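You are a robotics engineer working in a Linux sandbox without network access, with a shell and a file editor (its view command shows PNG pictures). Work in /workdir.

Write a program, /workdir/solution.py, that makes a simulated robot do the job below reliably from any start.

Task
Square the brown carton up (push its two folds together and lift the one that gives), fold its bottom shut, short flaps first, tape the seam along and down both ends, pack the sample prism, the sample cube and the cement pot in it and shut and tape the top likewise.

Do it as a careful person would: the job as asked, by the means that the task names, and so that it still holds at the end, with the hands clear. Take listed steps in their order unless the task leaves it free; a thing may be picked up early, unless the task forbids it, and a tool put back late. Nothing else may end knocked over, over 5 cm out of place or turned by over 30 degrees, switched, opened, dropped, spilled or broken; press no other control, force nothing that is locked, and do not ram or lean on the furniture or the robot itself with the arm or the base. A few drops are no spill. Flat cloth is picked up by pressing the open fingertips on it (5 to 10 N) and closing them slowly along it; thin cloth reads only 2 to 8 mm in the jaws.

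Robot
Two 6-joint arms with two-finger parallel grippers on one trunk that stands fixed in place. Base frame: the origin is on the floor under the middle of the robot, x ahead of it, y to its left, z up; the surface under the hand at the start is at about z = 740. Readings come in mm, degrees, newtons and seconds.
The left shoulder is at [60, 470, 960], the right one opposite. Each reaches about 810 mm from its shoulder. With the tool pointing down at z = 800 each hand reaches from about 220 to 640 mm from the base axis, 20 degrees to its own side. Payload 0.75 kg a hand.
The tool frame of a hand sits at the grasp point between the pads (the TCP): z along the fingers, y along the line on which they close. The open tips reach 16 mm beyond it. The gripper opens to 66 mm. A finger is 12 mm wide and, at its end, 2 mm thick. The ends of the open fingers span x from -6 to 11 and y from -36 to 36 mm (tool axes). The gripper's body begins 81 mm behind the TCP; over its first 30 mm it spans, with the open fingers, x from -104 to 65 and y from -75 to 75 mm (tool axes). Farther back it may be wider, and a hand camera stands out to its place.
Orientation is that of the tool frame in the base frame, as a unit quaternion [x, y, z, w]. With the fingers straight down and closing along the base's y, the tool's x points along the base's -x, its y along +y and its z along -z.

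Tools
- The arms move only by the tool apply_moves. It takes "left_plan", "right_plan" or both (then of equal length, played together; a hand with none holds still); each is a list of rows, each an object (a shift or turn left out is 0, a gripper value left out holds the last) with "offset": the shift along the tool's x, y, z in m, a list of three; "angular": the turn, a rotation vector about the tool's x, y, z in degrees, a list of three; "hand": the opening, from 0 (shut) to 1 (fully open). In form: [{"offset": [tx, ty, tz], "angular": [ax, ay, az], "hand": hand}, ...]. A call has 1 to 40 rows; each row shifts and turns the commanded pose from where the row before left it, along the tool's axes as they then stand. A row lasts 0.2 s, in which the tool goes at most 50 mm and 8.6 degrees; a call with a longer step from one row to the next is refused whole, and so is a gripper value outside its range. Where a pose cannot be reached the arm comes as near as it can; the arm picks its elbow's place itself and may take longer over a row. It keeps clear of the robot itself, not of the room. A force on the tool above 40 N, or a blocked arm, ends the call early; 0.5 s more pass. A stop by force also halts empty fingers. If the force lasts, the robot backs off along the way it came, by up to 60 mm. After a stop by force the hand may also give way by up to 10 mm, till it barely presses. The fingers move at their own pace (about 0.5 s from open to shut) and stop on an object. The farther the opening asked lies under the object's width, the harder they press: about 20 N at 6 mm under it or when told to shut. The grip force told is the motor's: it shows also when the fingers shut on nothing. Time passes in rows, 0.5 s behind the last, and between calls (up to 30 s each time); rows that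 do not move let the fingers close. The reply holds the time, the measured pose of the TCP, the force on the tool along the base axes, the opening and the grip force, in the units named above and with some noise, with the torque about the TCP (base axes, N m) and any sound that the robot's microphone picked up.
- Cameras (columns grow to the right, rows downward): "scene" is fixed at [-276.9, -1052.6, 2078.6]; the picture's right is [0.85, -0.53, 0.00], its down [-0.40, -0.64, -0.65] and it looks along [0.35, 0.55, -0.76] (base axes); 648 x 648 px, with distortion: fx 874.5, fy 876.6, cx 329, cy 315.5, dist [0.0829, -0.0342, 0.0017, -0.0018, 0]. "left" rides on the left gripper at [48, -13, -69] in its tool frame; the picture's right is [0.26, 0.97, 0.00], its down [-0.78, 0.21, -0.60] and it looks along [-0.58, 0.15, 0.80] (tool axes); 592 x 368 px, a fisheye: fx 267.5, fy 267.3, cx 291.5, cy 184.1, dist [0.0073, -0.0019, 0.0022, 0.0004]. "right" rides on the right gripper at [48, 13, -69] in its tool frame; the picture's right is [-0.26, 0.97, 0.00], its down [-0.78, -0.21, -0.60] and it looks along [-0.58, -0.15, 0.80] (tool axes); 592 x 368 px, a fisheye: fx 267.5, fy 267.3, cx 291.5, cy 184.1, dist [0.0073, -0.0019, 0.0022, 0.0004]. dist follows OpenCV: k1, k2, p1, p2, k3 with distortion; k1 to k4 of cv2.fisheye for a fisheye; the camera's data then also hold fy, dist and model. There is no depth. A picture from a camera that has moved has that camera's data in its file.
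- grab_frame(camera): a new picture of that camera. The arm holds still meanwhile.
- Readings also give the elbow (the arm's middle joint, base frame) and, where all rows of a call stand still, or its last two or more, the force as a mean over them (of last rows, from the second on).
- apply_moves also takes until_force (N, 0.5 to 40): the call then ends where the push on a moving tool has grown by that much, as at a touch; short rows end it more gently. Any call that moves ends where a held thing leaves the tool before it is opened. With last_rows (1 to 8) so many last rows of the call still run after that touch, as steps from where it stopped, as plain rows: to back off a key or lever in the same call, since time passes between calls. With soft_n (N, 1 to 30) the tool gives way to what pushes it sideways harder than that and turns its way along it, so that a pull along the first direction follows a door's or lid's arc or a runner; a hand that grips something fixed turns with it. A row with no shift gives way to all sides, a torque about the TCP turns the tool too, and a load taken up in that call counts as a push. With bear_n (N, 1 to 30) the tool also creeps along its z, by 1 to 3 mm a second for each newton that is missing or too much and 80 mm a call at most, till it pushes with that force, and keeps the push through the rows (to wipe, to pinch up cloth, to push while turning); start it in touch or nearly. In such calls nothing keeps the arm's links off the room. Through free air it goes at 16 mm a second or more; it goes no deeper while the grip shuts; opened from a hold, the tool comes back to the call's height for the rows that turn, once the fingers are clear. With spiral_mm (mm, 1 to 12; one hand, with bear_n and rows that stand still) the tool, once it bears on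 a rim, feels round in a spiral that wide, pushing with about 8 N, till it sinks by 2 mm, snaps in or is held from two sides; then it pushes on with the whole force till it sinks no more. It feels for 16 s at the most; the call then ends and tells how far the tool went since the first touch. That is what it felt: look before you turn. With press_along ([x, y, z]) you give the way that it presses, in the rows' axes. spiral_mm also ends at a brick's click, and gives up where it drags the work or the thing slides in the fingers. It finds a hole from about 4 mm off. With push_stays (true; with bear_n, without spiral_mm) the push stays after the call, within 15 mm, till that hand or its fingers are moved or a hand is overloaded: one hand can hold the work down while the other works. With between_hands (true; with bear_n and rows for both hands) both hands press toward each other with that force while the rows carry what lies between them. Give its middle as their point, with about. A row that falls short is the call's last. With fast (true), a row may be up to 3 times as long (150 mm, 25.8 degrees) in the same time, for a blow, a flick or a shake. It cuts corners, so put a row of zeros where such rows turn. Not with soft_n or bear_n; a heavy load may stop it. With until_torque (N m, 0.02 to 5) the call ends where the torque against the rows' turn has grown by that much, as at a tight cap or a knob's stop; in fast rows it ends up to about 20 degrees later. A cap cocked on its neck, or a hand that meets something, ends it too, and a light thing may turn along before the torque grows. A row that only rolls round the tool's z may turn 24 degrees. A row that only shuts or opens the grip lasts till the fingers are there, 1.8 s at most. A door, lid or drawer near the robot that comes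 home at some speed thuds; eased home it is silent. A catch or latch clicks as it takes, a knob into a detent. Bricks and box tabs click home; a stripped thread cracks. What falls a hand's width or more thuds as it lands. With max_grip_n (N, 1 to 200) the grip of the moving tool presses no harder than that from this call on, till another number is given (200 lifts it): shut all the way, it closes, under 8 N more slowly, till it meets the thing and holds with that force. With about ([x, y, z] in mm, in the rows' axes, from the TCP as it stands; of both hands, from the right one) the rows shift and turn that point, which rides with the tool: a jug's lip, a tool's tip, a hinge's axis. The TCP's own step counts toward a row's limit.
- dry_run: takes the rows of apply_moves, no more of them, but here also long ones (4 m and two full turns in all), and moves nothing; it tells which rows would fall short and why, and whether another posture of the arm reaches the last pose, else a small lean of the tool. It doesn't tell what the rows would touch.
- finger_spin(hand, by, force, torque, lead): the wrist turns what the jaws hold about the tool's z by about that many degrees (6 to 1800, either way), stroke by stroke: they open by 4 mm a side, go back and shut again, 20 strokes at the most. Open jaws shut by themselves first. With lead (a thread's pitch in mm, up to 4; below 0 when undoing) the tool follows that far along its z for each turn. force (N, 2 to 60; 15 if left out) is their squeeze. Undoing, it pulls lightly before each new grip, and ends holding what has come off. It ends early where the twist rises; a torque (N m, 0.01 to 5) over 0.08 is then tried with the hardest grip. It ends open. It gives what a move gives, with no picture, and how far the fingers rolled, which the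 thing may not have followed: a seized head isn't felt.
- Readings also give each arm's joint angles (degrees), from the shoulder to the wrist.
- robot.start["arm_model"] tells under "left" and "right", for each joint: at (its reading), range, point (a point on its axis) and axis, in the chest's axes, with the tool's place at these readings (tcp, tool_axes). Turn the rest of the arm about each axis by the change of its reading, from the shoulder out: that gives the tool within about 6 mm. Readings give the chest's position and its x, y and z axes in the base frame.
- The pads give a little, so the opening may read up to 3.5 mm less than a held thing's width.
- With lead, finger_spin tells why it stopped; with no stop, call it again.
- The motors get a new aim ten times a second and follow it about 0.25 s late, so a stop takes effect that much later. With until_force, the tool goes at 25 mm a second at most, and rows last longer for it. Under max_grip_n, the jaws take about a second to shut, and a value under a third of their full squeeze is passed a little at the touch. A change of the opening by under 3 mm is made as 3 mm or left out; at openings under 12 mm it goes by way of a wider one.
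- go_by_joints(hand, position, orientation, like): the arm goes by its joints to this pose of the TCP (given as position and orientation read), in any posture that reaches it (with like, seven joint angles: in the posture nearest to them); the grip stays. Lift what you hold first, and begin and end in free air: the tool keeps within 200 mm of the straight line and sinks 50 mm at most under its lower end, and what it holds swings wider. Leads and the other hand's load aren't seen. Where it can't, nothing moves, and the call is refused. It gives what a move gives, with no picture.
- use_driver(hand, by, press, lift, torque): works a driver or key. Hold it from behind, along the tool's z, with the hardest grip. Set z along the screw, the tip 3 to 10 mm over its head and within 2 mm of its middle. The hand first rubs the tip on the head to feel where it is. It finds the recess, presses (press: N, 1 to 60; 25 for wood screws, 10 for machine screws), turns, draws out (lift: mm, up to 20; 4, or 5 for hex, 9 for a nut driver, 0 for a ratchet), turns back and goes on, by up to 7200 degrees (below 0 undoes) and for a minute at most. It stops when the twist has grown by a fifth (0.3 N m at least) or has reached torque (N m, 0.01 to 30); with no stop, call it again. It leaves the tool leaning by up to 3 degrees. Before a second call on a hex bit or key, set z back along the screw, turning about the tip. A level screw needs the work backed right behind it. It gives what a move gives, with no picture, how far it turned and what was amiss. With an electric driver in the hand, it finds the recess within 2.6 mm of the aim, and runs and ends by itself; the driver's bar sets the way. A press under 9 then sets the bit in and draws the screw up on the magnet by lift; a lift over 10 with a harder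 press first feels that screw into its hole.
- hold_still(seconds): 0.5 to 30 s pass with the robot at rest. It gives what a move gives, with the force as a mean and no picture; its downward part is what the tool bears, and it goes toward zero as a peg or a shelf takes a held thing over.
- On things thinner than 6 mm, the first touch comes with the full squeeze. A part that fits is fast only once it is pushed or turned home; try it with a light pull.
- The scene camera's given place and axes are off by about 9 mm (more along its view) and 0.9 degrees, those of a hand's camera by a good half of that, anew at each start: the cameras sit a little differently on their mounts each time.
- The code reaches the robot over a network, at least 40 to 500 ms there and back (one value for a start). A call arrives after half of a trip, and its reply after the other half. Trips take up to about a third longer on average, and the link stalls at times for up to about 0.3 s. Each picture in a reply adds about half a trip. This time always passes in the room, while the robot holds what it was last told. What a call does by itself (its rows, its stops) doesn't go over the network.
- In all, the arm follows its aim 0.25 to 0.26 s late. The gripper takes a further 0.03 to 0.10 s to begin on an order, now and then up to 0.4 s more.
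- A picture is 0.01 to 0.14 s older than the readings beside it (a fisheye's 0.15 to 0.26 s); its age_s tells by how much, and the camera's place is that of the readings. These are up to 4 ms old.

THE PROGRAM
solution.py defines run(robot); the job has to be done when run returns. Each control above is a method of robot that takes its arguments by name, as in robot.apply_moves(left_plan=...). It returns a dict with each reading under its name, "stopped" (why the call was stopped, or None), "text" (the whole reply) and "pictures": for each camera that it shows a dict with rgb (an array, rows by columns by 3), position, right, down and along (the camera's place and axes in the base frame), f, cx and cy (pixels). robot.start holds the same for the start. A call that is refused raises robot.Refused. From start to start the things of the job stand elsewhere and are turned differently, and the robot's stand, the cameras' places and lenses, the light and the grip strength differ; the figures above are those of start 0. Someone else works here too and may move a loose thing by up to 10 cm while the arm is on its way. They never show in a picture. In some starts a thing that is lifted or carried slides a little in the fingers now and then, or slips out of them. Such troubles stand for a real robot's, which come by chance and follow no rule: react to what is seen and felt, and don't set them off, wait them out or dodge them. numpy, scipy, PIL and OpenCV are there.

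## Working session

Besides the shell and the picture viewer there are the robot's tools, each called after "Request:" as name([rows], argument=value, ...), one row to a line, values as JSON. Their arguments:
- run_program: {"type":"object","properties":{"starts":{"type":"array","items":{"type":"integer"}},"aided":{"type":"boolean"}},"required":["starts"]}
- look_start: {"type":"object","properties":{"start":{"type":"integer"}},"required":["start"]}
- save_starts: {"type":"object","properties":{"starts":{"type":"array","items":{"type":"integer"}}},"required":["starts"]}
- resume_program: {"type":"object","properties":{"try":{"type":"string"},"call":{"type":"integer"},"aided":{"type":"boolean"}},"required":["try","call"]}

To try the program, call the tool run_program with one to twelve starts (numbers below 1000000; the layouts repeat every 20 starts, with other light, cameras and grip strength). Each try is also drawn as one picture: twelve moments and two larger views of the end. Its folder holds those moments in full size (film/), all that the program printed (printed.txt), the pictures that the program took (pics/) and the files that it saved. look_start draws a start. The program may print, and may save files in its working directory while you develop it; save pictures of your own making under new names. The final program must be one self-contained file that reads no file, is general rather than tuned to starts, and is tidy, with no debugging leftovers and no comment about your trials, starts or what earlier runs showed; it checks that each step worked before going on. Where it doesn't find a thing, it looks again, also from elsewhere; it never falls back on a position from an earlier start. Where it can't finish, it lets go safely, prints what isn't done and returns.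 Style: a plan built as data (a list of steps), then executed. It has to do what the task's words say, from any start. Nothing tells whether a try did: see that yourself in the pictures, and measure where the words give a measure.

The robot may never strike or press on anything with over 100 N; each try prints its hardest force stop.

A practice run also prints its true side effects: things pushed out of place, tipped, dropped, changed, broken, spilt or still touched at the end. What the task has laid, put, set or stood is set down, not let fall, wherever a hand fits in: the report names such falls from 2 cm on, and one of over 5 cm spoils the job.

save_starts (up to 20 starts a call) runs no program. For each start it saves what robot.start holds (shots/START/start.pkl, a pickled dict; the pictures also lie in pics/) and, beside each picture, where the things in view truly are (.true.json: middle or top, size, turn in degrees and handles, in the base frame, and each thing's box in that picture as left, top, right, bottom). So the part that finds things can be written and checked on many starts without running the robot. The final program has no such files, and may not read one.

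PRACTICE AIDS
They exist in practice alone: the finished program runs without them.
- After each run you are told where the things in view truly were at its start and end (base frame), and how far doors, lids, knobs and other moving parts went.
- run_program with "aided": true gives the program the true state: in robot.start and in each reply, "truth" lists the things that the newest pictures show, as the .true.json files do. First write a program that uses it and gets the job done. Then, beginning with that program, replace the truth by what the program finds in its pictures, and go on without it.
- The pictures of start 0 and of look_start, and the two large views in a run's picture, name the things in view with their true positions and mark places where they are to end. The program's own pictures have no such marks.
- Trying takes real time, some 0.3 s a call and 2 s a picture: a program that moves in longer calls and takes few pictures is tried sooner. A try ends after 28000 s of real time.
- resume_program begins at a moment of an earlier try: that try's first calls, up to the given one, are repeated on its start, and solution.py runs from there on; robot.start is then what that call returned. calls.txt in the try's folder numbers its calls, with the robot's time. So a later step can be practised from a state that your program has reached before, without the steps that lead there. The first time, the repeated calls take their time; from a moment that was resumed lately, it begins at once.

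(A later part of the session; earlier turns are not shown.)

```bash
cd /workdir; wc -l src/*.py; cat src/a_head.py
```

```text
  155 src/a_head.py
  412 src/b_arm.py
  285 src/c_vision.py
  237 src/d_things.py
  166 src/e_job.py
  243 src/f_goods.py
  293 src/g_carton.py
  162 src/h_tape.py
   29 src/z_plan.py
 1982 total
"""Erects a carton, tapes its bottom, packs three goods in it, then shuts and tapes its top.

The job is the list PLAN at the end of this file; run() works through it. Lengths are in mm,
angles in degrees, forces in N; a pose is a 4 x 4 matrix, in the base frame unless said otherwise.
"""
import itertools
from collections import namedtuple

import cv2
import numpy as np
from scipy import ndimage
from scipy.spatial.transform import Rotation

TABLE = 740.0
X, Y, Z = np.eye(3)
NONE = np.zeros(3)


class Trouble(Exception):
    """A step did not go as meant."""


# ------------------------------------------------------------------------------------ geometry

def vec(*values):
    return np.array(values, float)


def norm(v):
    return np.linalg.norm(v, axis=-1)


def unit(v):
    v = np.asarray(v, float)
    return v / np.maximum(norm(v), 1e-9)[..., None]


def sind(angle):
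    return np.sin(np.radians(angle))


def cosd(angle):
    return np.cos(np.radians(angle))


def atand(y, x):
    return np.degrees(np.arctan2(y, x))


def wrap(angle, period=360):
    return (angle + period / 2) % period - period / 2


def heading(angle):
    return vec(cosd(angle), sind(angle), 0)


def from_rotvec(v):
    return Rotation.from_rotvec(np.radians(v)).as_matrix()


def rotvec(T):
    return np.degrees(Rotation.from_matrix(T[..., :3, :3]).as_rotvec())


def rot(axis, angle):
    return from_rotvec(unit(axis) * angle)


def spin(axis, angles):
    """Rotations about a coordinate axis (0, 1 or 2) for an array of angles."""
    c, s = cosd(angles), sind(angles)
    i, j = (axis + 1) % 3, (axis + 2) % 3
    R = np.zeros(np.shape(angles) + (3, 3))
    R[..., axis, axis] = 1
    R[..., i, i], R[..., j, j], R[..., i, j], R[..., j, i] = c, c, -s, s
    return R


def pose(place=NONE, R=np.eye(3)):
    place = np.asarray(place, float)
    T = np.zeros(np.broadcast_shapes(place.shape[:-1], R.shape[:-2]) + (4, 4))
    T[..., :3, :3], T[..., :3, 3], T[..., 3, 3] = R, place, 1
    return T


def level(x, y, z, yaw):
    return pose((x, y, z), spin(2, yaw))


def yaw_of(T):
    return atand(T[1, 0], T[0, 0])


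def small(x):
    """The pose for three shifts and a rotation vector."""
    return pose(x[..., :3], from_rotvec(x[..., 3:6]))


def inv(T):
    R = np.swapaxes(T[..., :3, :3], -1, -2)
    return pose(-(R @ T[..., :3, 3:])[..., 0], R)


def apply(T, points):
    """Points through one pose, or rows of points through each of many poses."""
    points = np.asarray(points, float)
    if T.ndim == 2:
        return points @ T[:3, :3].T + T[:3, 3]
    return points @ np.swapaxes(T[..., :3, :3], -1, -2) + T[..., None, :3, 3]


def shifted(T, by):
    return pose(T[:3, 3] + by, T[:3, :3])


def turned(T, axis, angle, about):
    R = rot(axis, angle)
    return pose(about + R @ (T[:3, 3] - about), R @ T[:3, :3])


def blend(A, B, t):
    return pose(A[:3, 3] + t * (B[:3, 3] - A[:3, 3]), A[:3, :3] @ from_rotvec(t * rotvec(inv(A) @ B)))


def gap(A, B):
    """Distance and angle between poses."""
    return norm(A[..., :3, 3] - B[..., :3, 3]), norm(rotvec(inv(A) @ B))


def grid(*ranges):
    return np.array(list(itertools.product(*ranges)), float)


def span(half, step):
    n = int(round(half / step))
    return np.arange(-n, n + 1) * step


def box_distance(T, half, points):
    """How far points lie outside a box (negative inside)."""
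    d = np.abs(apply(inv(T), points)) - half
    return norm(np.maximum(d, 0)) + np.minimum(d.max(-1), 0)


def robust_fit(residuals, x, sigma, scale, rounds=3):
    """Gauss-Newton steps on Cauchy-weighted residuals, with each x held near 0 by its sigma."""
    for _ in range(rounds):
        r = residuals(x)
        J = np.column_stack([(residuals(x + 0.01 * e) - r) / 0.01 for e in np.eye(len(x))])
        w = 1 / (scale ** 2 + r ** 2)
        x = x - np.linalg.solve(J.T * w @ J + np.diag(sigma ** -2.0), J.T @ (w * r) + x / sigma ** 2)
    return x
```

```bash
cd /workdir; cat src/b_arm.py
```

```text
# ---------------------------------------------------------------------------------------- arms

SIDES = ("left", "right")
SIGN = {"left": -1, "right": 1}
UPPER_ARM, UPPER_BEND, FOREARM, HAND = 305.9, 11.25, 300.0, 199.7
REACH = 594.0                                           # of the wrist, from the shoulder
LIMITS = np.array([[-175, 175], [-104, 70], [2, 178], [-175, 175], [-105, 126], [-175, 175]], float)
HOME = vec(0, -20, 90, 0, 100, 0)
STIFFNESS = np.radians([60, 240, 200, 60, 125, 22])     # N m a degree
SAG = vec(0, 0.18, 0.11, 0.68, 0.26, 2.0)               # degrees a N m of the arm's own weight
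FRICTION = vec(0.12, 0.12, 0.15, 0.13, 0.14, 0.18)      # degrees
LOADED_FRICTION = vec(0, 0.097, 0.056, 0, 0.25, 0)      # degrees a N m
# Spread of an arm's errors: six joint zeros, its stand's pose, its camera's pose.
ERROR_SPREAD = vec(2, 2, 2, 5, 2, 2, 4, 4, 4, 0.5, 0.5, 0.5, 4, 4, 4, 0.5, 0.5, 0.5)
FINGERTIP = vec(2.5, 0, 16)
# Balls (x, y, z, radius) that cover a finger, from its pad outward, and the rest of the hand.
FINGER_BALLS = np.array([(3, 2, 12, 7), (4, 5, 1, 9), (7, 9, -12, 12), (10, 14, -29, 16), (12, 22, -52, 21),
                         (-7, 8, -27, 13), (-12, 13, -50, 19)], float)
HAND_BALLS = np.array([(0, 52, -102, 25), (0, -52, -102, 25), (0, 0, -108, 32), (-80, 0, -102, 28),
                       (-45, 0, -125, 26), (48, 0, -88, 24), (0, 0, -152, 38), (0, 0, -200, 38)], float)
PLATFORM_FRONT, PLATFORM_TOP = 172.0, 848.0             # of the slab that the arms stand on
PLATFORM = (pose((PLATFORM_FRONT - 290, 0, PLATFORM_TOP - 130)), vec(300, 640, 140))
TABLE_TOP = (pose((500, 0, TABLE - 200)), vec(1000, 1500, 200))


def shoulder(side):
    return vec(60, -470 * SIGN[side], 960)


def chain(side, q):
    """Tool pose, elbow, wrist and joint axes for joint angles (one set or rows of them)."""
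    s = SIGN[side]
    waist = spin(2, s * q[..., 0])
    fore = waist @ spin(1, q[..., 1] + q[..., 2])
    rolled = fore @ spin(2, s * q[..., 3])
    tool = rolled @ spin(1, q[..., 4]) @ spin(2, s * q[..., 5])
    elbow = shoulder(side) + UPPER_ARM * (waist @ spin(1, q[..., 1] + UPPER_BEND))[..., 2]
    wrist = elbow + FOREARM * fore[..., 2]
    axes = [s * waist[..., 2], waist[..., 1], waist[..., 1], s * fore[..., 2], rolled[..., 1], s * tool[..., 2]]
    return pose(wrist + HAND * tool[..., 2], tool), elbow, wrist, np.stack(axes, -2)


def forward(side, q):
    return chain(side, q)[0]


def inverse(side, T, wrist_up):
    """Joint angles for tool poses, with the wrist bent down or up; NaN where out of reach."""
    s, k = SIGN[side], -1 if wrist_up else 1
    w = T[..., :3, 3] - HAND * T[..., :3, 2] - shoulder(side)
    d = np.where((norm(w) > 60) & (norm(w) < UPPER_ARM + FOREARM - 1), norm(w), np.nan)
    waist, line = atand(w[..., 1], w[..., 0]), atand(norm(w[..., :2]), w[..., 2])
    upper = line - np.degrees(np.arccos((UPPER_ARM ** 2 + d * d - FOREARM ** 2) / (2 * UPPER_ARM * d)))
    fore = line + np.degrees(np.arccos((FOREARM ** 2 + d * d - UPPER_ARM ** 2) / (2 * FOREARM * d)))
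    M = np.swapaxes(spin(2, waist) @ spin(1, fore), -1, -2) @ T[..., :3, :3]
    return np.stack([s * waist, upper - UPPER_BEND, fore - upper + UPPER_BEND,
                     s * atand(k * M[..., 1, 2], k * M[..., 0, 2]),
                     k * np.degrees(np.arccos(np.clip(M[..., 2, 2], -1, 1))),
                     s * atand(k * M[..., 2, 1], -k * M[..., 2, 0])], -1)


def joint_margin(q):
    return np.nan_to_num(np.minimum(q - LIMITS[:, 0], LIMITS[:, 1] - q), nan=-1).min(-1)


def easy(q):
    """Whether postures are clear of the joints' ends and of the straight wrist."""
    return (joint_margin(q) > 3) & (np.abs(q[..., 4]) > 15)


def pointing(place, toward, down, roll=0, at=FINGERTIP):
    """The tool pose that points along a heading, dips by `down` and has its point `at` on `place`."""
    z = unit(toward) * cosd(down) - Z * sind(down)
    y = unit(np.cross(Z, toward))
    R = np.column_stack([np.cross(y, z), y, z]) @ spin(2, roll)
    return pose(place - R @ at, R)


class Arm:
    """One arm: its measured errors, how it sags and yields, and what it was last told."""

    def __init__(self, side, reply):
        self.side = side
        self.set_errors(np.zeros(18))
        self.read(reply)
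        self.contact = FINGERTIP                        # where pushes act, in the tool frame
        self.load = (0.0, NONE)                         # a held thing's weight and centre
        self.cargo = np.zeros((0, 4))                   # balls that cover a held thing
        self.let_be()

    def set_errors(self, errors):
        self.errors = errors
        self.stand = pose(shoulder(self.side)) @ small(errors[6:12]) @ pose(-shoulder(self.side))
        s = SIGN[self.side]
        along = unit((-0.577, -0.1535 * s, 0.802))
        down = unit(np.cross(along, (-0.257 * s, 0.966, 0)))
        self.mount = small(errors[12:]) @ pose((48, 12.7 * s, -70), np.column_stack([np.cross(down, along), down, along]))

    def read(self, reply):
        self.q = np.delete(np.array(reply[self.side + "_joint angles"], float), 2)
        self.width = reply[self.side + "_width"]

    def let_be(self):
        """Takes the joints as they stand for the aim."""
        self.aim, self.push, self.way = self.q.copy(), NONE, np.zeros(6)
        self.sent = self.unrubbed = self.aim + self.lead(self.aim, NONE, self.way)

    def tool(self, q=None):
        """The true tool pose at joint readings (the present ones if none are given)."""
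        return self.stand @ forward(self.side, (self.q if q is None else q) + self.errors[:6])

    @property
    def goal(self):
        return self.tool(self.aim)

    @property
    def tip(self):
        return apply(self.tool(), self.contact)

    def joints(self, T, wrist_up=False):
        return inverse(self.side, inv(self.stand) @ T, wrist_up) - self.errors[:6]

    def nearest_joints(self, T, near):
        both = near + wrap(np.array([self.joints(T, up) for up in (False, True)]) - near)
        q = both[np.argmin(np.abs(both - near).sum(1))]
        if joint_margin(q) < 0.5 or np.abs(q - near).max() > 35:
            raise Trouble(f"the {self.side} arm cannot reach {np.round(T[:3, 3])}")
        return q

    def stretch(self, T):
        return norm(T[:3, 3] - HAND * T[:3, 2] - apply(self.stand, shoulder(self.side)))

    def within_reach(self, pose_at, lean=0):
        """pose_at(angle) for the least angle, from `lean` on, that brings the wrist within reach."""
        for angle in np.arange(lean, lean + 60, 0.5):
            if self.stretch(pose_at(angle)) < REACH:
                return pose_at(angle)
        raise Trouble(f"the {self.side} arm cannot reach that far")

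    def lead(self, q, push, way):
        """How far the command must lie beyond joint angles q to hold them and to push as asked."""
        T, elbow, wrist, axes = chain(self.side, q)
        pivots = np.array([shoulder(self.side)] * 2 + [elbow] + [wrist] * 3)

        def lever(point):
            return np.cross(axes, point - pivots) / 1000

        weight = -7.55 * lever(apply(T, (-10, 0, -112)))[:, 2] - 7.36 * lever((elbow + wrist) / 2)[:, 2] * (np.arange(6) < 3)
        torque = lever(apply(T, self.contact)) @ push + lever(apply(T, self.load[1]))[:, 2] * self.load[0]
        return torque / STIFFNESS - weight * SAG + 0.85 * way * (FRICTION + LOADED_FRICTION * np.abs(weight - torque))

    def set_aim(self, q, push=NONE):
        unrubbed = q + self.lead(q, push, 0)
        self.way = np.clip(self.way + np.clip((unrubbed - self.unrubbed) / 0.3, -0.7, 0.7), -1, 1)
        self.aim, self.push, self.unrubbed, self.sent = q, push, unrubbed, q + self.lead(q, push, self.way)

    def row(self, q, push, opening):
        """Advances the aim and gives the row of apply_moves that does so."""
        before = forward(self.side, self.sent)
        self.set_aim(q, push)
        step = inv(before) @ forward(self.side, self.sent)
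        row = {"offset": (step[:3, 3] / 1000).tolist(), "angular": rotvec(step).tolist()}
        return row if opening is None else dict(row, hand=float(opening))

    def compliance(self, direction):
        """Millimetres that the contact point yields for each newton along a direction."""
        give = self.lead(self.aim, direction, 0) - self.lead(self.aim, NONE, 0)
        return (apply(self.tool(self.aim + give), self.contact) - apply(self.goal, self.contact)) @ direction

    def finger_balls(self):
        half = FINGER_BALLS + (0, self.width / 2, 0, 0)
        return np.vstack([half, half * (1, -1, 1, 1)])

    def balls(self, q, cargo=True):
        """Centres and radii of balls that cover fingers, hand, held thing and forearm at joints q."""
        local = np.vstack([self.finger_balls(), HAND_BALLS] + [self.cargo] * cargo)
        T, elbow, wrist, _ = chain(self.side, q + self.errors[:6])
        forearm = np.stack([wrist + t * (elbow - wrist) for t in (0.2, 0.4, 0.6, 0.8, 1)], -2)
        centres = np.concatenate([apply(T, local[:, :3]), forearm], -2)
        return apply(self.stand, centres), np.r_[local[:, 3], [36] * 5]


class Rig:
    """Moves both arms, takes pictures and keeps free travel clear of the known things."""

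    def __init__(self, robot):
        self.robot = robot
        self.arms = {side: Arm(side, robot.start) for side in SIDES}
        self.scene_shift = np.eye(4)
        self.gains = {}
        self.heard = []

    def obstacles(self):
        """Boxes to keep clear of, by name: each a pose and half sizes."""
        return {"platform": PLATFORM, "table": TABLE_TOP}

    def call(self, control, **arguments):
        try:
            reply = getattr(self.robot, control)(**arguments)
        except self.robot.Refused as refusal:
            log('refused', control, refusal)  #dev
            raise Trouble(f"{control} was refused: {refusal}") from refusal
        record(self, control, reply)  #dev
        if "left_width" in reply:
            for arm in self.arms.values():
                arm.read(reply)
        self.heard += str(reply.get("heard") or "").replace(",", " ").split()
        return reply

    def play(self, paths, openings=None, **options):
        """Runs rows of (joint angles, push) for one arm or both."""
        count = max(map(len, paths.values()))
        for first in range(0, count, 40):
            plans = {side + "_plan": [self.arms[side].row(*path[min(i, len(path) - 1)], (openings or {}).get(side))
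                                      for i in range(first, min(count, first + 40))] for side, path in paths.items()}
            try:
                reply = self.call("apply_moves", **plans, **options)
                fault = reply["stopped"] or next((f"{key}: {reply[key]}" for key in reply if "out of reach" in key), None)
            except Trouble as refusal:
                fault = str(refusal)
            if fault:
                for side in paths:
                    self.relax(side)
                raise Trouble(fault.split(";")[0])

    def relax(self, side):
        """Commands the arm to stay where it is, so that its command is known again."""
        self.arms[side].let_be()
        try:
            self.swing(side, self.arms[side].aim)
        except Trouble:
            self.arms[side].let_be()

    def swing(self, side, q):
        arm = self.arms[side]
        before = dict(vars(arm))
        arm.set_aim(q)
        T = forward(side, arm.sent)
        try:
            reply = self.call("go_by_joints", hand=side, position=T[:3, 3].tolist(), like=np.insert(arm.sent, 2, 0).tolist(),
                              orientation=Rotation.from_matrix(T[:3, :3]).as_quat().tolist())
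        except Trouble:
            vars(arm).update(before)
            raise
        if reply["stopped"] or np.abs(arm.q - q).max() > 12:
            arm.let_be()
            raise Trouble(reply["stopped"] or f"the {side} arm took another posture")

    def move(self, speed=25, turn=5, rest=1, opening=None, **targets):
        """Straight moves through waypoints, each a pose or (pose, push); speeds are for one row."""
        legs = {side: [w if isinstance(w, tuple) else (w, NONE) for w in (way if isinstance(way, list) else [way])]
                for side, way in targets.items()}
        paths = {side: [(self.arms[side].aim, self.arms[side].push)] for side in legs}
        for k in range(max(map(len, legs.values()))):
            starts = {side: (self.arms[side].tool(path[-1][0]), path[-1][1]) for side, path in paths.items()}
            ends = {side: way[min(k, len(way) - 1)] for side, way in legs.items()}
            rows = 1
            for side in legs:
                distance, angle = gap(starts[side][0], ends[side][0])
                strain = norm(ends[side][1] - starts[side][1])
                rows = max(rows, int(np.ceil(max((distance + strain) / speed, (distance + 7 * strain) / 36, angle / turn))))
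            for side, path in paths.items():
                (A, f), (B, g) = starts[side], ends[side]
                for t in np.arange(1, rows + 1) / rows:
                    path.append((self.arms[side].nearest_joints(blend(A, B, t), path[-1][0]), f + t * (g - f)))
        self.play({side: path[1:] + path[-1:] * rest for side, path in paths.items()}, dict.fromkeys(legs, opening))

    def shift(self, side, *steps, speed=20):
        """Moves a hand by one shift after another."""
        T = self.arms[side].goal
        self.move(speed=speed, **{side: [shifted(T, by) for by in np.cumsum(steps, 0)]})

    def settle(self, side, T, push=NONE, axes=(1, 1, 1)):
        """Brings a hand in free air onto a pose by its readings; gives the trim that this took."""
        trim = NONE
        for _ in range(4):
            self.move(speed=8, rest=2, **{side: (shifted(T, trim), push)})
            miss = (T[:3, 3] - self.arms[side].tool()[:3, 3]) * axes
            if norm(miss) < 0.8 or norm(miss) > 12:
                break
            trim = trim + 0.8 * miss
        return trim

    def grip(self, side, opening, force=200):
        arm = self.arms[side]
        self.play({side: [(arm.aim, arm.push)] * (6 if force < 200 else 3)}, {side: opening}, max_grip_n=force)
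        return arm.width

    def clearance(self, side, q, ignore=()):
        """The least distance of the arm at joints q (rows of them) from the obstacles and the other arm."""
        centres, radii = self.arms[side].balls(q)
        other = self.arms[SIDES[side == "left"]]
        there, sizes = other.balls(other.q)
        room = (norm(centres[..., None, :] - there) - sizes).min(-1) - 10
        for name, box in self.obstacles().items():
            if name not in ignore:
                room = np.minimum(room, box_distance(*box, centres))
        return np.nan_to_num(room - radii, nan=-1e3).min(-1)

    def route(self, side, q):
        """Joint waypoints to q that keep clear of everything, the plainest first."""
        start = self.arms[side].aim
        need = min(18, self.clearance(side, np.array([start, q])).min() - 3)

        def raised(p, by):
            return np.maximum(p - (0, by, 0, 0, 0, 0), LIMITS[:, 0] + 5)

        lifts = (15, 30, 45)
        options = [[]] + [[raised(p, by)] for by in lifts for p in (start, q)]
        options += [[raised(start, by), raised(q, by)] for by in lifts]
        options += [[raised(start, a), HOME, raised(q, b)] for a in (0, 30) for b in (0, 30)]
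        rated = []
        for vias in options:
            stops = [start] + vias + [q]
            room = min(self.clearance(side, np.linspace(a, b, 30)).min() for a, b in zip(stops, stops[1:]))
            if room >= need:
                yield stops[1:]
            rated.append((room, stops[1:]))
        room, stops = max(rated, key=lambda r: r[0])
        if room > min(0, need - 12):
            yield stops

    def travel(self, side, goal, wrist_up=False):
        """Takes an arm through free air to joint angles or to a tool pose."""
        arm = self.arms[side]
        q = arm.joints(goal, wrist_up) if goal.ndim == 2 else goal
        if joint_margin(q) < 0.5:
            raise Trouble(f"the {side} arm cannot reach {np.round(goal[:3, 3]) if goal.ndim == 2 else 'that posture'}")
        fault = Trouble(f"no free way for the {side} arm")
        for attempt in range(3):
            stops = next(itertools.islice(self.route(side, q), attempt, None), None)
            if stops is None:
                break
            try:
                for stop in stops:
                    (self.carry if len(arm.cargo) else self.stride)(side, stop)
                return
            except Trouble as trouble:
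                fault = trouble
                if len(arm.cargo):
                    break
        raise fault

    def stride(self, side, q):
        start = self.arms[side].aim
        parts = int(np.ceil((np.abs(q - start) / vec(50, 40, 40, 100, 70, 180)).max() + 1e-6))
        for stop in np.linspace(start, q, parts + 1)[1:]:
            self.swing(side, stop)

    def carry(self, side, q):
        """Like stride, but in slow rows, for a hand that holds something."""
        start = self.arms[side].aim
        poses = forward(side, np.linspace(start, q, 21))
        distance, angle = gap(poses[:-1], poses[1:])
        rows = int(np.ceil(max(distance.max() * 20 / 25, angle.max() * 20 / 5, np.abs(q - start).max() / 8, 1)))
        self.play({side: [(p, NONE) for p in np.linspace(start, q, rows + 1)[1:]] + [(q, NONE)]})

    def go_home(self, *sides):
        for side in sides or SIDES:
            self.travel(side, HOME)

    def look(self, camera):
        """A new picture, with the camera's true pose and the parts of the robot that may hide things."""
        if camera in SIDES:
            self.call("hold_still", seconds=0.5)
        view = View(self.call("grab_frame", camera=camera)["pictures"][camera])
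        hiding = [np.column_stack(arm.balls(arm.q, cargo=False)) for arm in self.arms.values()]
        if camera in SIDES:
            arm = self.arms[camera]
            view.q, view.T = arm.q, arm.tool() @ arm.mount
            hiding[SIDES.index(camera)] = hiding[SIDES.index(camera)][:2 * len(FINGER_BALLS)]
        else:
            view.given, view.T = view.T, view.T @ self.scene_shift
        view.camera, view.hiding = camera, np.vstack(hiding)
        if camera not in self.gains:
            self.gains[camera] = view.table_gains()
        view.gains = self.gains[camera]
        keep_view(self, view)  #dev
        return view

    def viewpoints(self, side, target, places, room=30):
        """Joint angles, and for each its place's number, that put the hand's camera at places, facing a target."""
        arm = self.arms[side]
        along = unit(target - places)
        right = unit(np.cross(along, Z + 0.01 * X))
        R = np.stack([right, np.cross(along, right), along], -1)[:, None] @ spin(2, np.arange(0, 360, 20)) @ spin(0, -14)
        tools = pose(places[:, None], R).reshape(-1, 4, 4) @ inv(arm.mount)
        q = np.vstack([arm.joints(tools, up) for up in (False, True)])
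        index = np.tile(np.repeat(np.arange(len(places)), R.shape[1]), 2)
        fine = easy(q) & (joint_margin(q) > 8) & (q[:, 2] > 35)
        q, index = q[fine], index[fine]
        fine = self.clearance(side, q) > room
        return q[fine], index[fine]

    def face(self, side, target, wish):
        """Turns a hand's camera to a target, from the free place nearest to the one wished."""
        places = wish + grid(span(120, 60), span(120, 60), (-30, 0, 40, 90))
        q, index = self.viewpoints(side, target, places)
        cost = norm(places[index] - wish) + np.abs(q - self.arms[side].aim) @ vec(0.3, 0.3, 0.3, 0.5, 0.5, 0.2)
        for k in np.argsort(cost)[:3]:
            try:
                return self.travel(side, q[k])
            except Trouble:
                if len(self.arms[side].cargo):
                    raise
        raise Trouble(f"the {side} hand finds no place to look from")

    def look_at(self, side, target, wish):
        self.face(side, target, wish)
        return self.look(side)
```

```bash
cd /workdir; cat src/g_carton.py
```

```text
# -------------------------------------------------------------------------------------- carton

def sheet_path(job):
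    """Base poses through which the flat carton can slide to its spot, well clear of the gun."""
    start, goal = job.carton.base, job.spot("lying")
    middle = pose(HALF_WIDE * X)
    A, B = start @ middle, goal @ middle
    rim = [(u, v, 0) for u in np.linspace(-120, 290, 15) for v in (-142, -70, 0, 70, 142)]
    rated = []
    for left, early in itertools.product((0, 30, 60), (0, 0.5, 1)):
        via = pose(A[:3, 3] + (0.5 + early / 2) * (B[:3, 3] - A[:3, 3]) + left * Y, blend(A, B, 0.5 - early / 2)[:3, :3])
        path = [blend(P, Q, t) @ inv(middle) for P, Q in ((A, via), (via, B)) for t in (0.25, 0.5, 0.75, 1)]
        room = room_from([GUN.bounds(job.gun)], apply(np.array(path), rim)).min()
        rated.append((min(room, 15) - 0.03 * left - early, [start] + path))
    return max(rated, key=lambda r: r[0])[1]


def slide_grips(job, path):
    """For each hand that can follow, its poses with the fingertips on the flat carton along a path."""
    grips = {}
    for side, offsets in (("left", (-85, -45, 0)), ("right", (250, 210, 170))):
        arm, rated = job.arms[side], []
        for u, v, down in itertools.product(offsets, (0, -35, 35), (88, 75, 62, 52, 43)):
            points = apply(np.array(path), [(u, v, 10)])[:, 0]
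            toward = unit((points.mean(0) - shoulder(side)) * (1, 1, 0))
            poses = np.array([pointing(point, toward, down) for point in points])
            q = arm.joints(poses)
            if max(map(arm.stretch, poses)) < REACH and easy(q).all() and points[:, 0].min() > job.edges[0] + 12:
                room = job.clearance(side, q, ignore=("carton", "table", "beyond")).min()
                rated.append((min(room, 15) + 0.2 * down - 0.03 * abs(u - offsets[0]) - 0.03 * abs(v), poses))
        if rated:
            grips[side] = max(rated, key=lambda r: r[0])[1]
    if not grips:
        raise Trouble("the flat carton is out of reach")
    return grips


def slide_into_place(job):
    """Slides the flat carton to where both hands can work on it."""
    for _ in range(6):
        off = job.carton.base[:3, 3] - job.spot("lying")[:3, 3]
        if -5 < off[0] < 10 and abs(off[1]) < 12 and gap(job.carton.base, job.spot("lying"))[1] < 2.5:
            return
        job.approach(lambda _: {side: shifted(poses[0], 70 * Z) for side, poses in slide_grips(job, sheet_path(job)).items()})
        path = sheet_path(job)
        grips = slide_grips(job, path)
        job.move(**{side: [shifted(poses[0], 8 * Z)] for side, poses in grips.items()})
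        job.move(speed=8, **{side: (poses[0], -7 * Z) for side, poses in grips.items()})
        job.move(speed=10, turn=3, **{side: [(B, 3.3 * unit(B[:3, 3] - A[:3, 3]) - 7 * Z) for A, B in zip(poses, poses[1:])]
                                      for side, poses in grips.items()})
        job.move(speed=10, **{side: [(poses[-1], -3 * Z), shifted(poses[-1], 5 * Z), shifted(poses[-1], 90 * Z)]
                              for side, poses in grips.items()})
        job.carton = job.carton._replace(base=path[-1])
        job.measure_carton(*grips)
    raise Trouble("the flat carton does not come to its place")


SQUEEZE_HEIGHTS = (10.2, 9, 11.5, 8, 12.5)              # of the fingertip that is to lift the right fold
# The right wall's angle and the squeeze between the folds, in stages after each of which the lift is checked.
RAISING = (((5, 15), (10, 14), (15, 12), (20, 10)), ((30, 8), (40, 6)), ((50, 5), (60, 4), (70, 3), (78, 3)))


def at_left_fold(carton, u, z):
    return pointing(apply(carton.base, (u, 0, z)), carton.along, 50, roll=-90)


def at_right_fold(carton, u, z, down=70):
    return pointing(apply(carton.base, (u, 0, z)), -carton.along, down, roll=90)


def on_arc(angle, radius=170):
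    """Where the right fold is, along and above the base, with the right wall raised by an angle."""
    return 122 + radius * cosd(angle), 4.5 + radius * sind(angle)


def raise_fold(job, height):
    """Pushes the two folds together and lifts the right one; tells whether it came up."""
    carton = job.carton
    along, stop = carton.along, at_left_fold(carton, -122, 0)
    job.move(left=at_left_fold(carton, -146, 14), right=at_right_fold(carton, 312, 22))
    job.settle("left", at_left_fold(carton, -134, 3))
    trim = job.settle("right", at_right_fold(carton, 299, height), axes=(0, 0, 1))
    pusher = shifted(at_right_fold(carton, 292, height), trim)
    job.move(speed=8, rest=2, left=(at_left_fold(carton, -122, 1), 2 * along), right=(pusher, -2 * along))
    job.move(speed=8, left=(stop, 2 * along - 6 * Z))
    job.move(speed=8, rest=3, left=(stop, 15 * along - 6 * Z), right=(pusher, -15 * along))
    log('  squeeze', height, apply(inv(carton.base), job.left.tip), apply(inv(carton.base), job.right.tip))  #dev
    for stage in RAISING:
        left, right = [], []
        for angle, force in stage:
            u, z = on_arc(angle)
            line = unit((u + 120) * along + (z - 4) * Z)
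            left.append((stop, force * (line @ along) * along - 6 * Z))
            right.append((at_right_fold(carton, u, z, 70 - angle / 10), -force * line))
        job.move(speed=8, left=left, right=right)
        miss = norm(job.right.tip - job.left.tip) - norm(apply(right[-1][0], FINGERTIP) - apply(stop, FINGERTIP))
        log('  raised', angle, 'miss', miss, apply(inv(carton.base), job.left.tip), apply(inv(carton.base), job.right.tip), true('right wall'))  #dev
        if not -12 < miss < 10:
            job.move(speed=8, left=at_left_fold(carton, -126, 4), right=at_right_fold(carton, u + 40, z, 70 - angle / 10))
            return False
    return True


def square_up(job):
    """Opens the flat carton to a tube, and bends its walls on beyond square so that they stay there."""
    for height in SQUEEZE_HEIGHTS:
        slide_into_place(job)
        job.approach(lambda carton: {"left": at_left_fold(carton, -150, 90), "right": at_right_fold(carton, 315, 100)})
        if raise_fold(job, height):
            break
        job.move(**{side: shifted(arm.goal, 100 * Z) for side, arm in job.arms.items()})
        job.measure_carton(*SIDES)
    else:
        raise Trouble("the right fold does not come up")
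    carton = job.carton

    def leading(angle, radius=170):
        return at_right_fold(carton, *on_arc(angle, radius), 62 + (angle - 90) / 5)

    job.move(speed=8, right=(leading(88), -carton.along - 6 * Z))
    job.move(speed=20, left=[at_left_fold(carton, u, z) for u, z in ((-140, 20), (-160, 100), (-260, 230))])
    job.move(speed=8, rest=3, right=[(leading(angle), -carton.along - 3 * Z) for angle in (100, 110, 120, 128, 135)])
    job.move(speed=8, right=[(leading(angle, 172), -Z) for angle in range(125, 60, -10)])
    job.shift("right", 70 * Z + 30 * carton.along)
    job.carton = carton._replace(shear=78)
    job.look_round_carton()
    if abs(job.carton.shear - 90) > 25:
        raise Trouble("the carton has not stayed open")


def pinch(place, along, roll, down, spread=0, force=0):
    """Both hands' poses and pushes with the fingertips on the short walls, to either side of a place."""
    return {side: (pointing(place + sign * (124 + spread) * along, -sign * along, down, roll * sign), -sign * force * along)
            for side, sign in SIGN.items()}


def turn_between_hands(job, point, rolls, down, opening, pivot, goal):
    """Lifts the carton by a point on its short walls, turns it away from the robot and sets it down as `goal`."""
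    def hands(*stops):
        legs = [pinch(place, along, roll, down, spread, force) for place, along, roll, spread, force in stops]
        return {side: [leg[side] for leg in legs] for side in SIDES}

    def waiting(carton):
        poses = pinch(apply(carton.frame, point) + 130 * Z, carton.along, rolls[0], down, 55)
        return {side: T for side, (T, _) in poses.items()}

    job.approach(waiting, opening, wrist_up=True)
    start, along, force = apply(job.carton.frame, point), job.carton.along, 9.5
    job.move(**hands((start, along, rolls[0], 40, 0)))
    job.measure_carton(*SIDES)
    start, along = apply(job.carton.frame, point), job.carton.along
    job.move(speed=6, rest=2, **hands((start, along, rolls[0], 12, 0), (start, along, rolls[0], 0, 0), (start, along, rolls[0], 0, force)))
    log('  pinched', job.left.tip - start, job.right.tip - start)  #dev
    turn = goal.base[:3, :3] @ spin(0, rolls[0] - rolls[1]) @ job.carton.base[:3, :3].T
    end = goal.frame[:3, 3] + turn @ (start - job.carton.frame[:3, 3]) * (1, 0, 1)
    pivot = vec(pivot[0], (start[1] + end[1]) / 2, pivot[1])
    job.carton = None
    job.move(speed=14, **hands((start + 35 * Z, along, rolls[0], 0, force), (pivot, goal.along, rolls[0], 0, force),
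                               (pivot, goal.along, rolls[1], 0, force), (end + 28 * Z, goal.along, rolls[1], 0, force)))
    log('  turned', job.left.tip - end, job.right.tip - end)  #dev
    job.move(speed=5, rest=2, **hands((end - 4 * Z, goal.along, rolls[1], 0, force)))
    job.move(speed=6, **hands((end - 4 * Z, goal.along, rolls[1], 0, 0), (end, goal.along, rolls[1], 25, 0)))
    job.move(**hands((end + 190 * Z, goal.along, rolls[1], 50, 0)))
    job.carton = goal
    job.look_round_carton()


def stand_bottom_up(job):
    point = vec(28 * cosd(job.carton.shear) / sind(job.carton.shear), 28, 0)
    turn_between_hands(job, point, (-90, 0), 0, 1, (350, 942), Carton(job.spot("bottom up"), "bottom up", 86))


def turn_upright(job):
    goal = Carton(job.spot("upright"), "upright", 180 - job.carton.shear, OPEN, SHUT)
    turn_between_hands(job, -38 * Z, (-85, 95), 5, 0, (352, 915), goal)


NEAR, RIGHT, FAR, LEFT = range(4)
TOP, SEAM_FORCE = 57.3, 13.0                            # the shut flaps' height over the middle; what holds them
CREASE_ANGLES, CREASE_MOMENTS = (0, 12, 30, 60, 90, 160), vec(0, 200, 330, 420, 450, 500)    # N mm, of a long flap
# How a fingertip leads a flap: where on it, and with what heading (from the carton's x), dip and roll of the hand.
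Stroke = namedtuple("Stroke", "flap offset radius bearing dips roll")
FOLD_LEFT = Stroke(LEFT, 0, 60, 0, (35, 58, 69, 85), 0)
FOLD_RIGHT = Stroke(RIGHT, 0, 60, 180, (35, 58, 69, 85), 0)
HOLD_LEFT = Stroke(LEFT, 38, 60, 0, (40, 40, 40, 40), 0)
FOLD_NEAR = Stroke(NEAR, 10, 66, 70, (33, 45, 45, 45), 90)
FOLD_FAR = Stroke(FAR, -10, 56, 210, (50, 50, 50, 50), 0)


def on_flap(job, side, stroke, angle, force=0.0, away=0.0, above=0.0):
    """The pose that has a fingertip on a flap at an angle, and a push that folds the flap on."""
    wall = job.carton.solid.frames[stroke.flap]
    flap = wall @ pose(HINGES[stroke.flap] * Z, spin(0, -angle))
    point = apply(flap, (stroke.offset, -3.3 - away, stroke.radius)) + above * Z
    bearing, dip = yaw_of(job.carton.base) + stroke.bearing, np.interp(angle, (0, 90, 130, 160), stroke.dips)
    T = job.arms[side].within_reach(lambda turn: pointing(point, heading(bearing - turn), dip, stroke.roll))
    return T, force * flap[:3, 1]


def come_to_flaps(job, **strokes):
    """Brings shut fingertips to just outside standing flaps."""
    job.approach(lambda _: {side: on_flap(job, side, stroke, 0, away=55, above=45)[0] for side, stroke in strokes.items()})
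    job.move(**{side: [on_flap(job, side, stroke, 0, away=away)[0] for away in (40, 14)] for side, stroke in strokes.items()})


def fold(job, angles, **strokes):
    """Leads flaps through angles; each hand pushes as much more or less as it takes to keep up."""
    extra = dict.fromkeys(strokes, 0.0)
    for angle in angles:
        for _ in range(4):
            aims = {side: on_flap(job, side, stroke, angle, 1) for side, stroke in strokes.items()}
            forces = {side: np.interp(angle, CREASE_ANGLES, CREASE_MOMENTS) * (0.7 if stroke.flap % 2 else 1) / stroke.radius
                      for side, stroke in strokes.items()}
            job.move(speed=9, **{side: (T, max(forces[side] + extra[side], 0) * normal) for side, (T, normal) in aims.items()})
            lags = {side: (apply(T, FINGERTIP) - job.arms[side].tip) @ normal for side, (T, normal) in aims.items()}
            log('  fold', angle, *[f"{s[0]} lag {lags[s]:.1f} f {forces[s] + extra[s]:.1f} e {job.arms[s].tip - apply(aims[s][0], FINGERTIP)}" for s in aims], *flaps('top' if job.carton.stance == 'upright' else 'bottom'), brief('brown carton'))  #dev
            for side, (_, normal) in aims.items():
                extra[side] = np.clip(extra[side] + 0.6 * lags[side] / (job.arms[side].compliance(normal) + 0.7), -3, 4.5)
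            if max(lags.values()) < 4.5:
                break
        if max(lags.values()) > 14:
            raise Trouble(f"a flap does not fold beyond {angle} degrees")


def let_spring_back(job, **strokes):
    job.move(speed=12, **{side: [on_flap(job, side, stroke, angle)[0] for angle in (130, 110, 90, 70, 50)]
                          for side, stroke in strokes.items()})
    job.move(**{side: on_flap(job, side, stroke, 0, away=50, above=70)[0] for side, stroke in strokes.items()})


def set_flaps(job, angle, *flaps):
    upper = job.carton.upper.copy()
    upper[list(flaps)] = angle
    job.carton = job.carton._replace(upper=upper)


def hold_seam(job):
    """Slides the left fingertips from the near flap onto the seam, so that they hold both long flaps alone."""
    across, ahead, nudge = FOLD_NEAR._replace(radius=92.5), job.carton.frame[:3, 1], 0.7
    job.move(speed=6, right=on_flap(job, "right", FOLD_FAR, 90, 11))
    job.move(speed=5, left=on_flap(job, "left", FOLD_NEAR, 84, 5))
    for angle, force in ((85, 4), (90, SEAM_FORCE)):
        T, push = on_flap(job, "left", across, angle, force)
        for _ in range(5):
            job.move(speed=5, left=(T, push + nudge * ahead))
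            log('  crossing', nudge, apply(inv(job.carton.frame), job.left.tip))  #dev
            short = (apply(T, FINGERTIP) - job.left.tip) @ ahead
            if -5 < short < 3:
                break
            nudge += np.clip(0.15 * short, -1, 1)
    job.move(speed=8, right=on_flap(job, "right", FOLD_FAR, 65)[0])
    job.shift("right", 70 * Z + 80 * job.carton.along)
    set_flaps(job, 90, NEAR, FAR)
    job.look_round_carton(("right",))
    tip = apply(inv(job.carton.frame), job.left.tip)
    log('  held', tip)  #dev
    if tip[2] > TOP + 7:
        raise Trouble("the long flaps are not held shut")


SHORT_ANGLES, LONG_ANGLES = (0, 15, 30, 45, 60, 75, 90), (0, 8, 16, 24, 32, 42, 54, 66, 78, 88)
OVER_ANGLES = (105, 120, 135, 146, 152, 152)


def shut_bottom(job):
    """The empty carton slides easily, so opposite flaps are folded together; the short ones far in, so that they stay."""
    come_to_flaps(job, left=FOLD_LEFT, right=FOLD_RIGHT)
    fold(job, SHORT_ANGLES + OVER_ANGLES, left=FOLD_LEFT, right=FOLD_RIGHT)
    let_spring_back(job, left=FOLD_LEFT, right=FOLD_RIGHT)
    set_flaps(job, 90, LEFT, RIGHT)
    come_to_flaps(job, left=FOLD_NEAR, right=FOLD_FAR)
    fold(job, LONG_ANGLES, left=FOLD_NEAR, right=FOLD_FAR)
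    hold_seam(job)


def shut_top(job):
    """The goods leave room to fold only the right short flap far in; the left one is held till the far flap lies on it."""
    come_to_flaps(job, left=HOLD_LEFT, right=FOLD_RIGHT)
    fold(job, SHORT_ANGLES, left=HOLD_LEFT, right=FOLD_RIGHT)
    job.move(speed=5, left=on_flap(job, "left", HOLD_LEFT, 93, 5))
    fold(job, OVER_ANGLES, right=FOLD_RIGHT)
    let_spring_back(job, right=FOLD_RIGHT)
    set_flaps(job, 90, LEFT, RIGHT)
    come_to_flaps(job, right=FOLD_FAR)
    fold(job, LONG_ANGLES, right=FOLD_FAR)
    job.move(speed=5, right=on_flap(job, "right", FOLD_FAR, 90, 11))
    job.shift("left", 15 * Z, 115 * Z - 60 * job.carton.along, speed=15)
    set_flaps(job, 90, FAR)
    come_to_flaps(job, left=FOLD_NEAR)
    fold(job, LONG_ANGLES, left=FOLD_NEAR)
    hold_seam(job)
```

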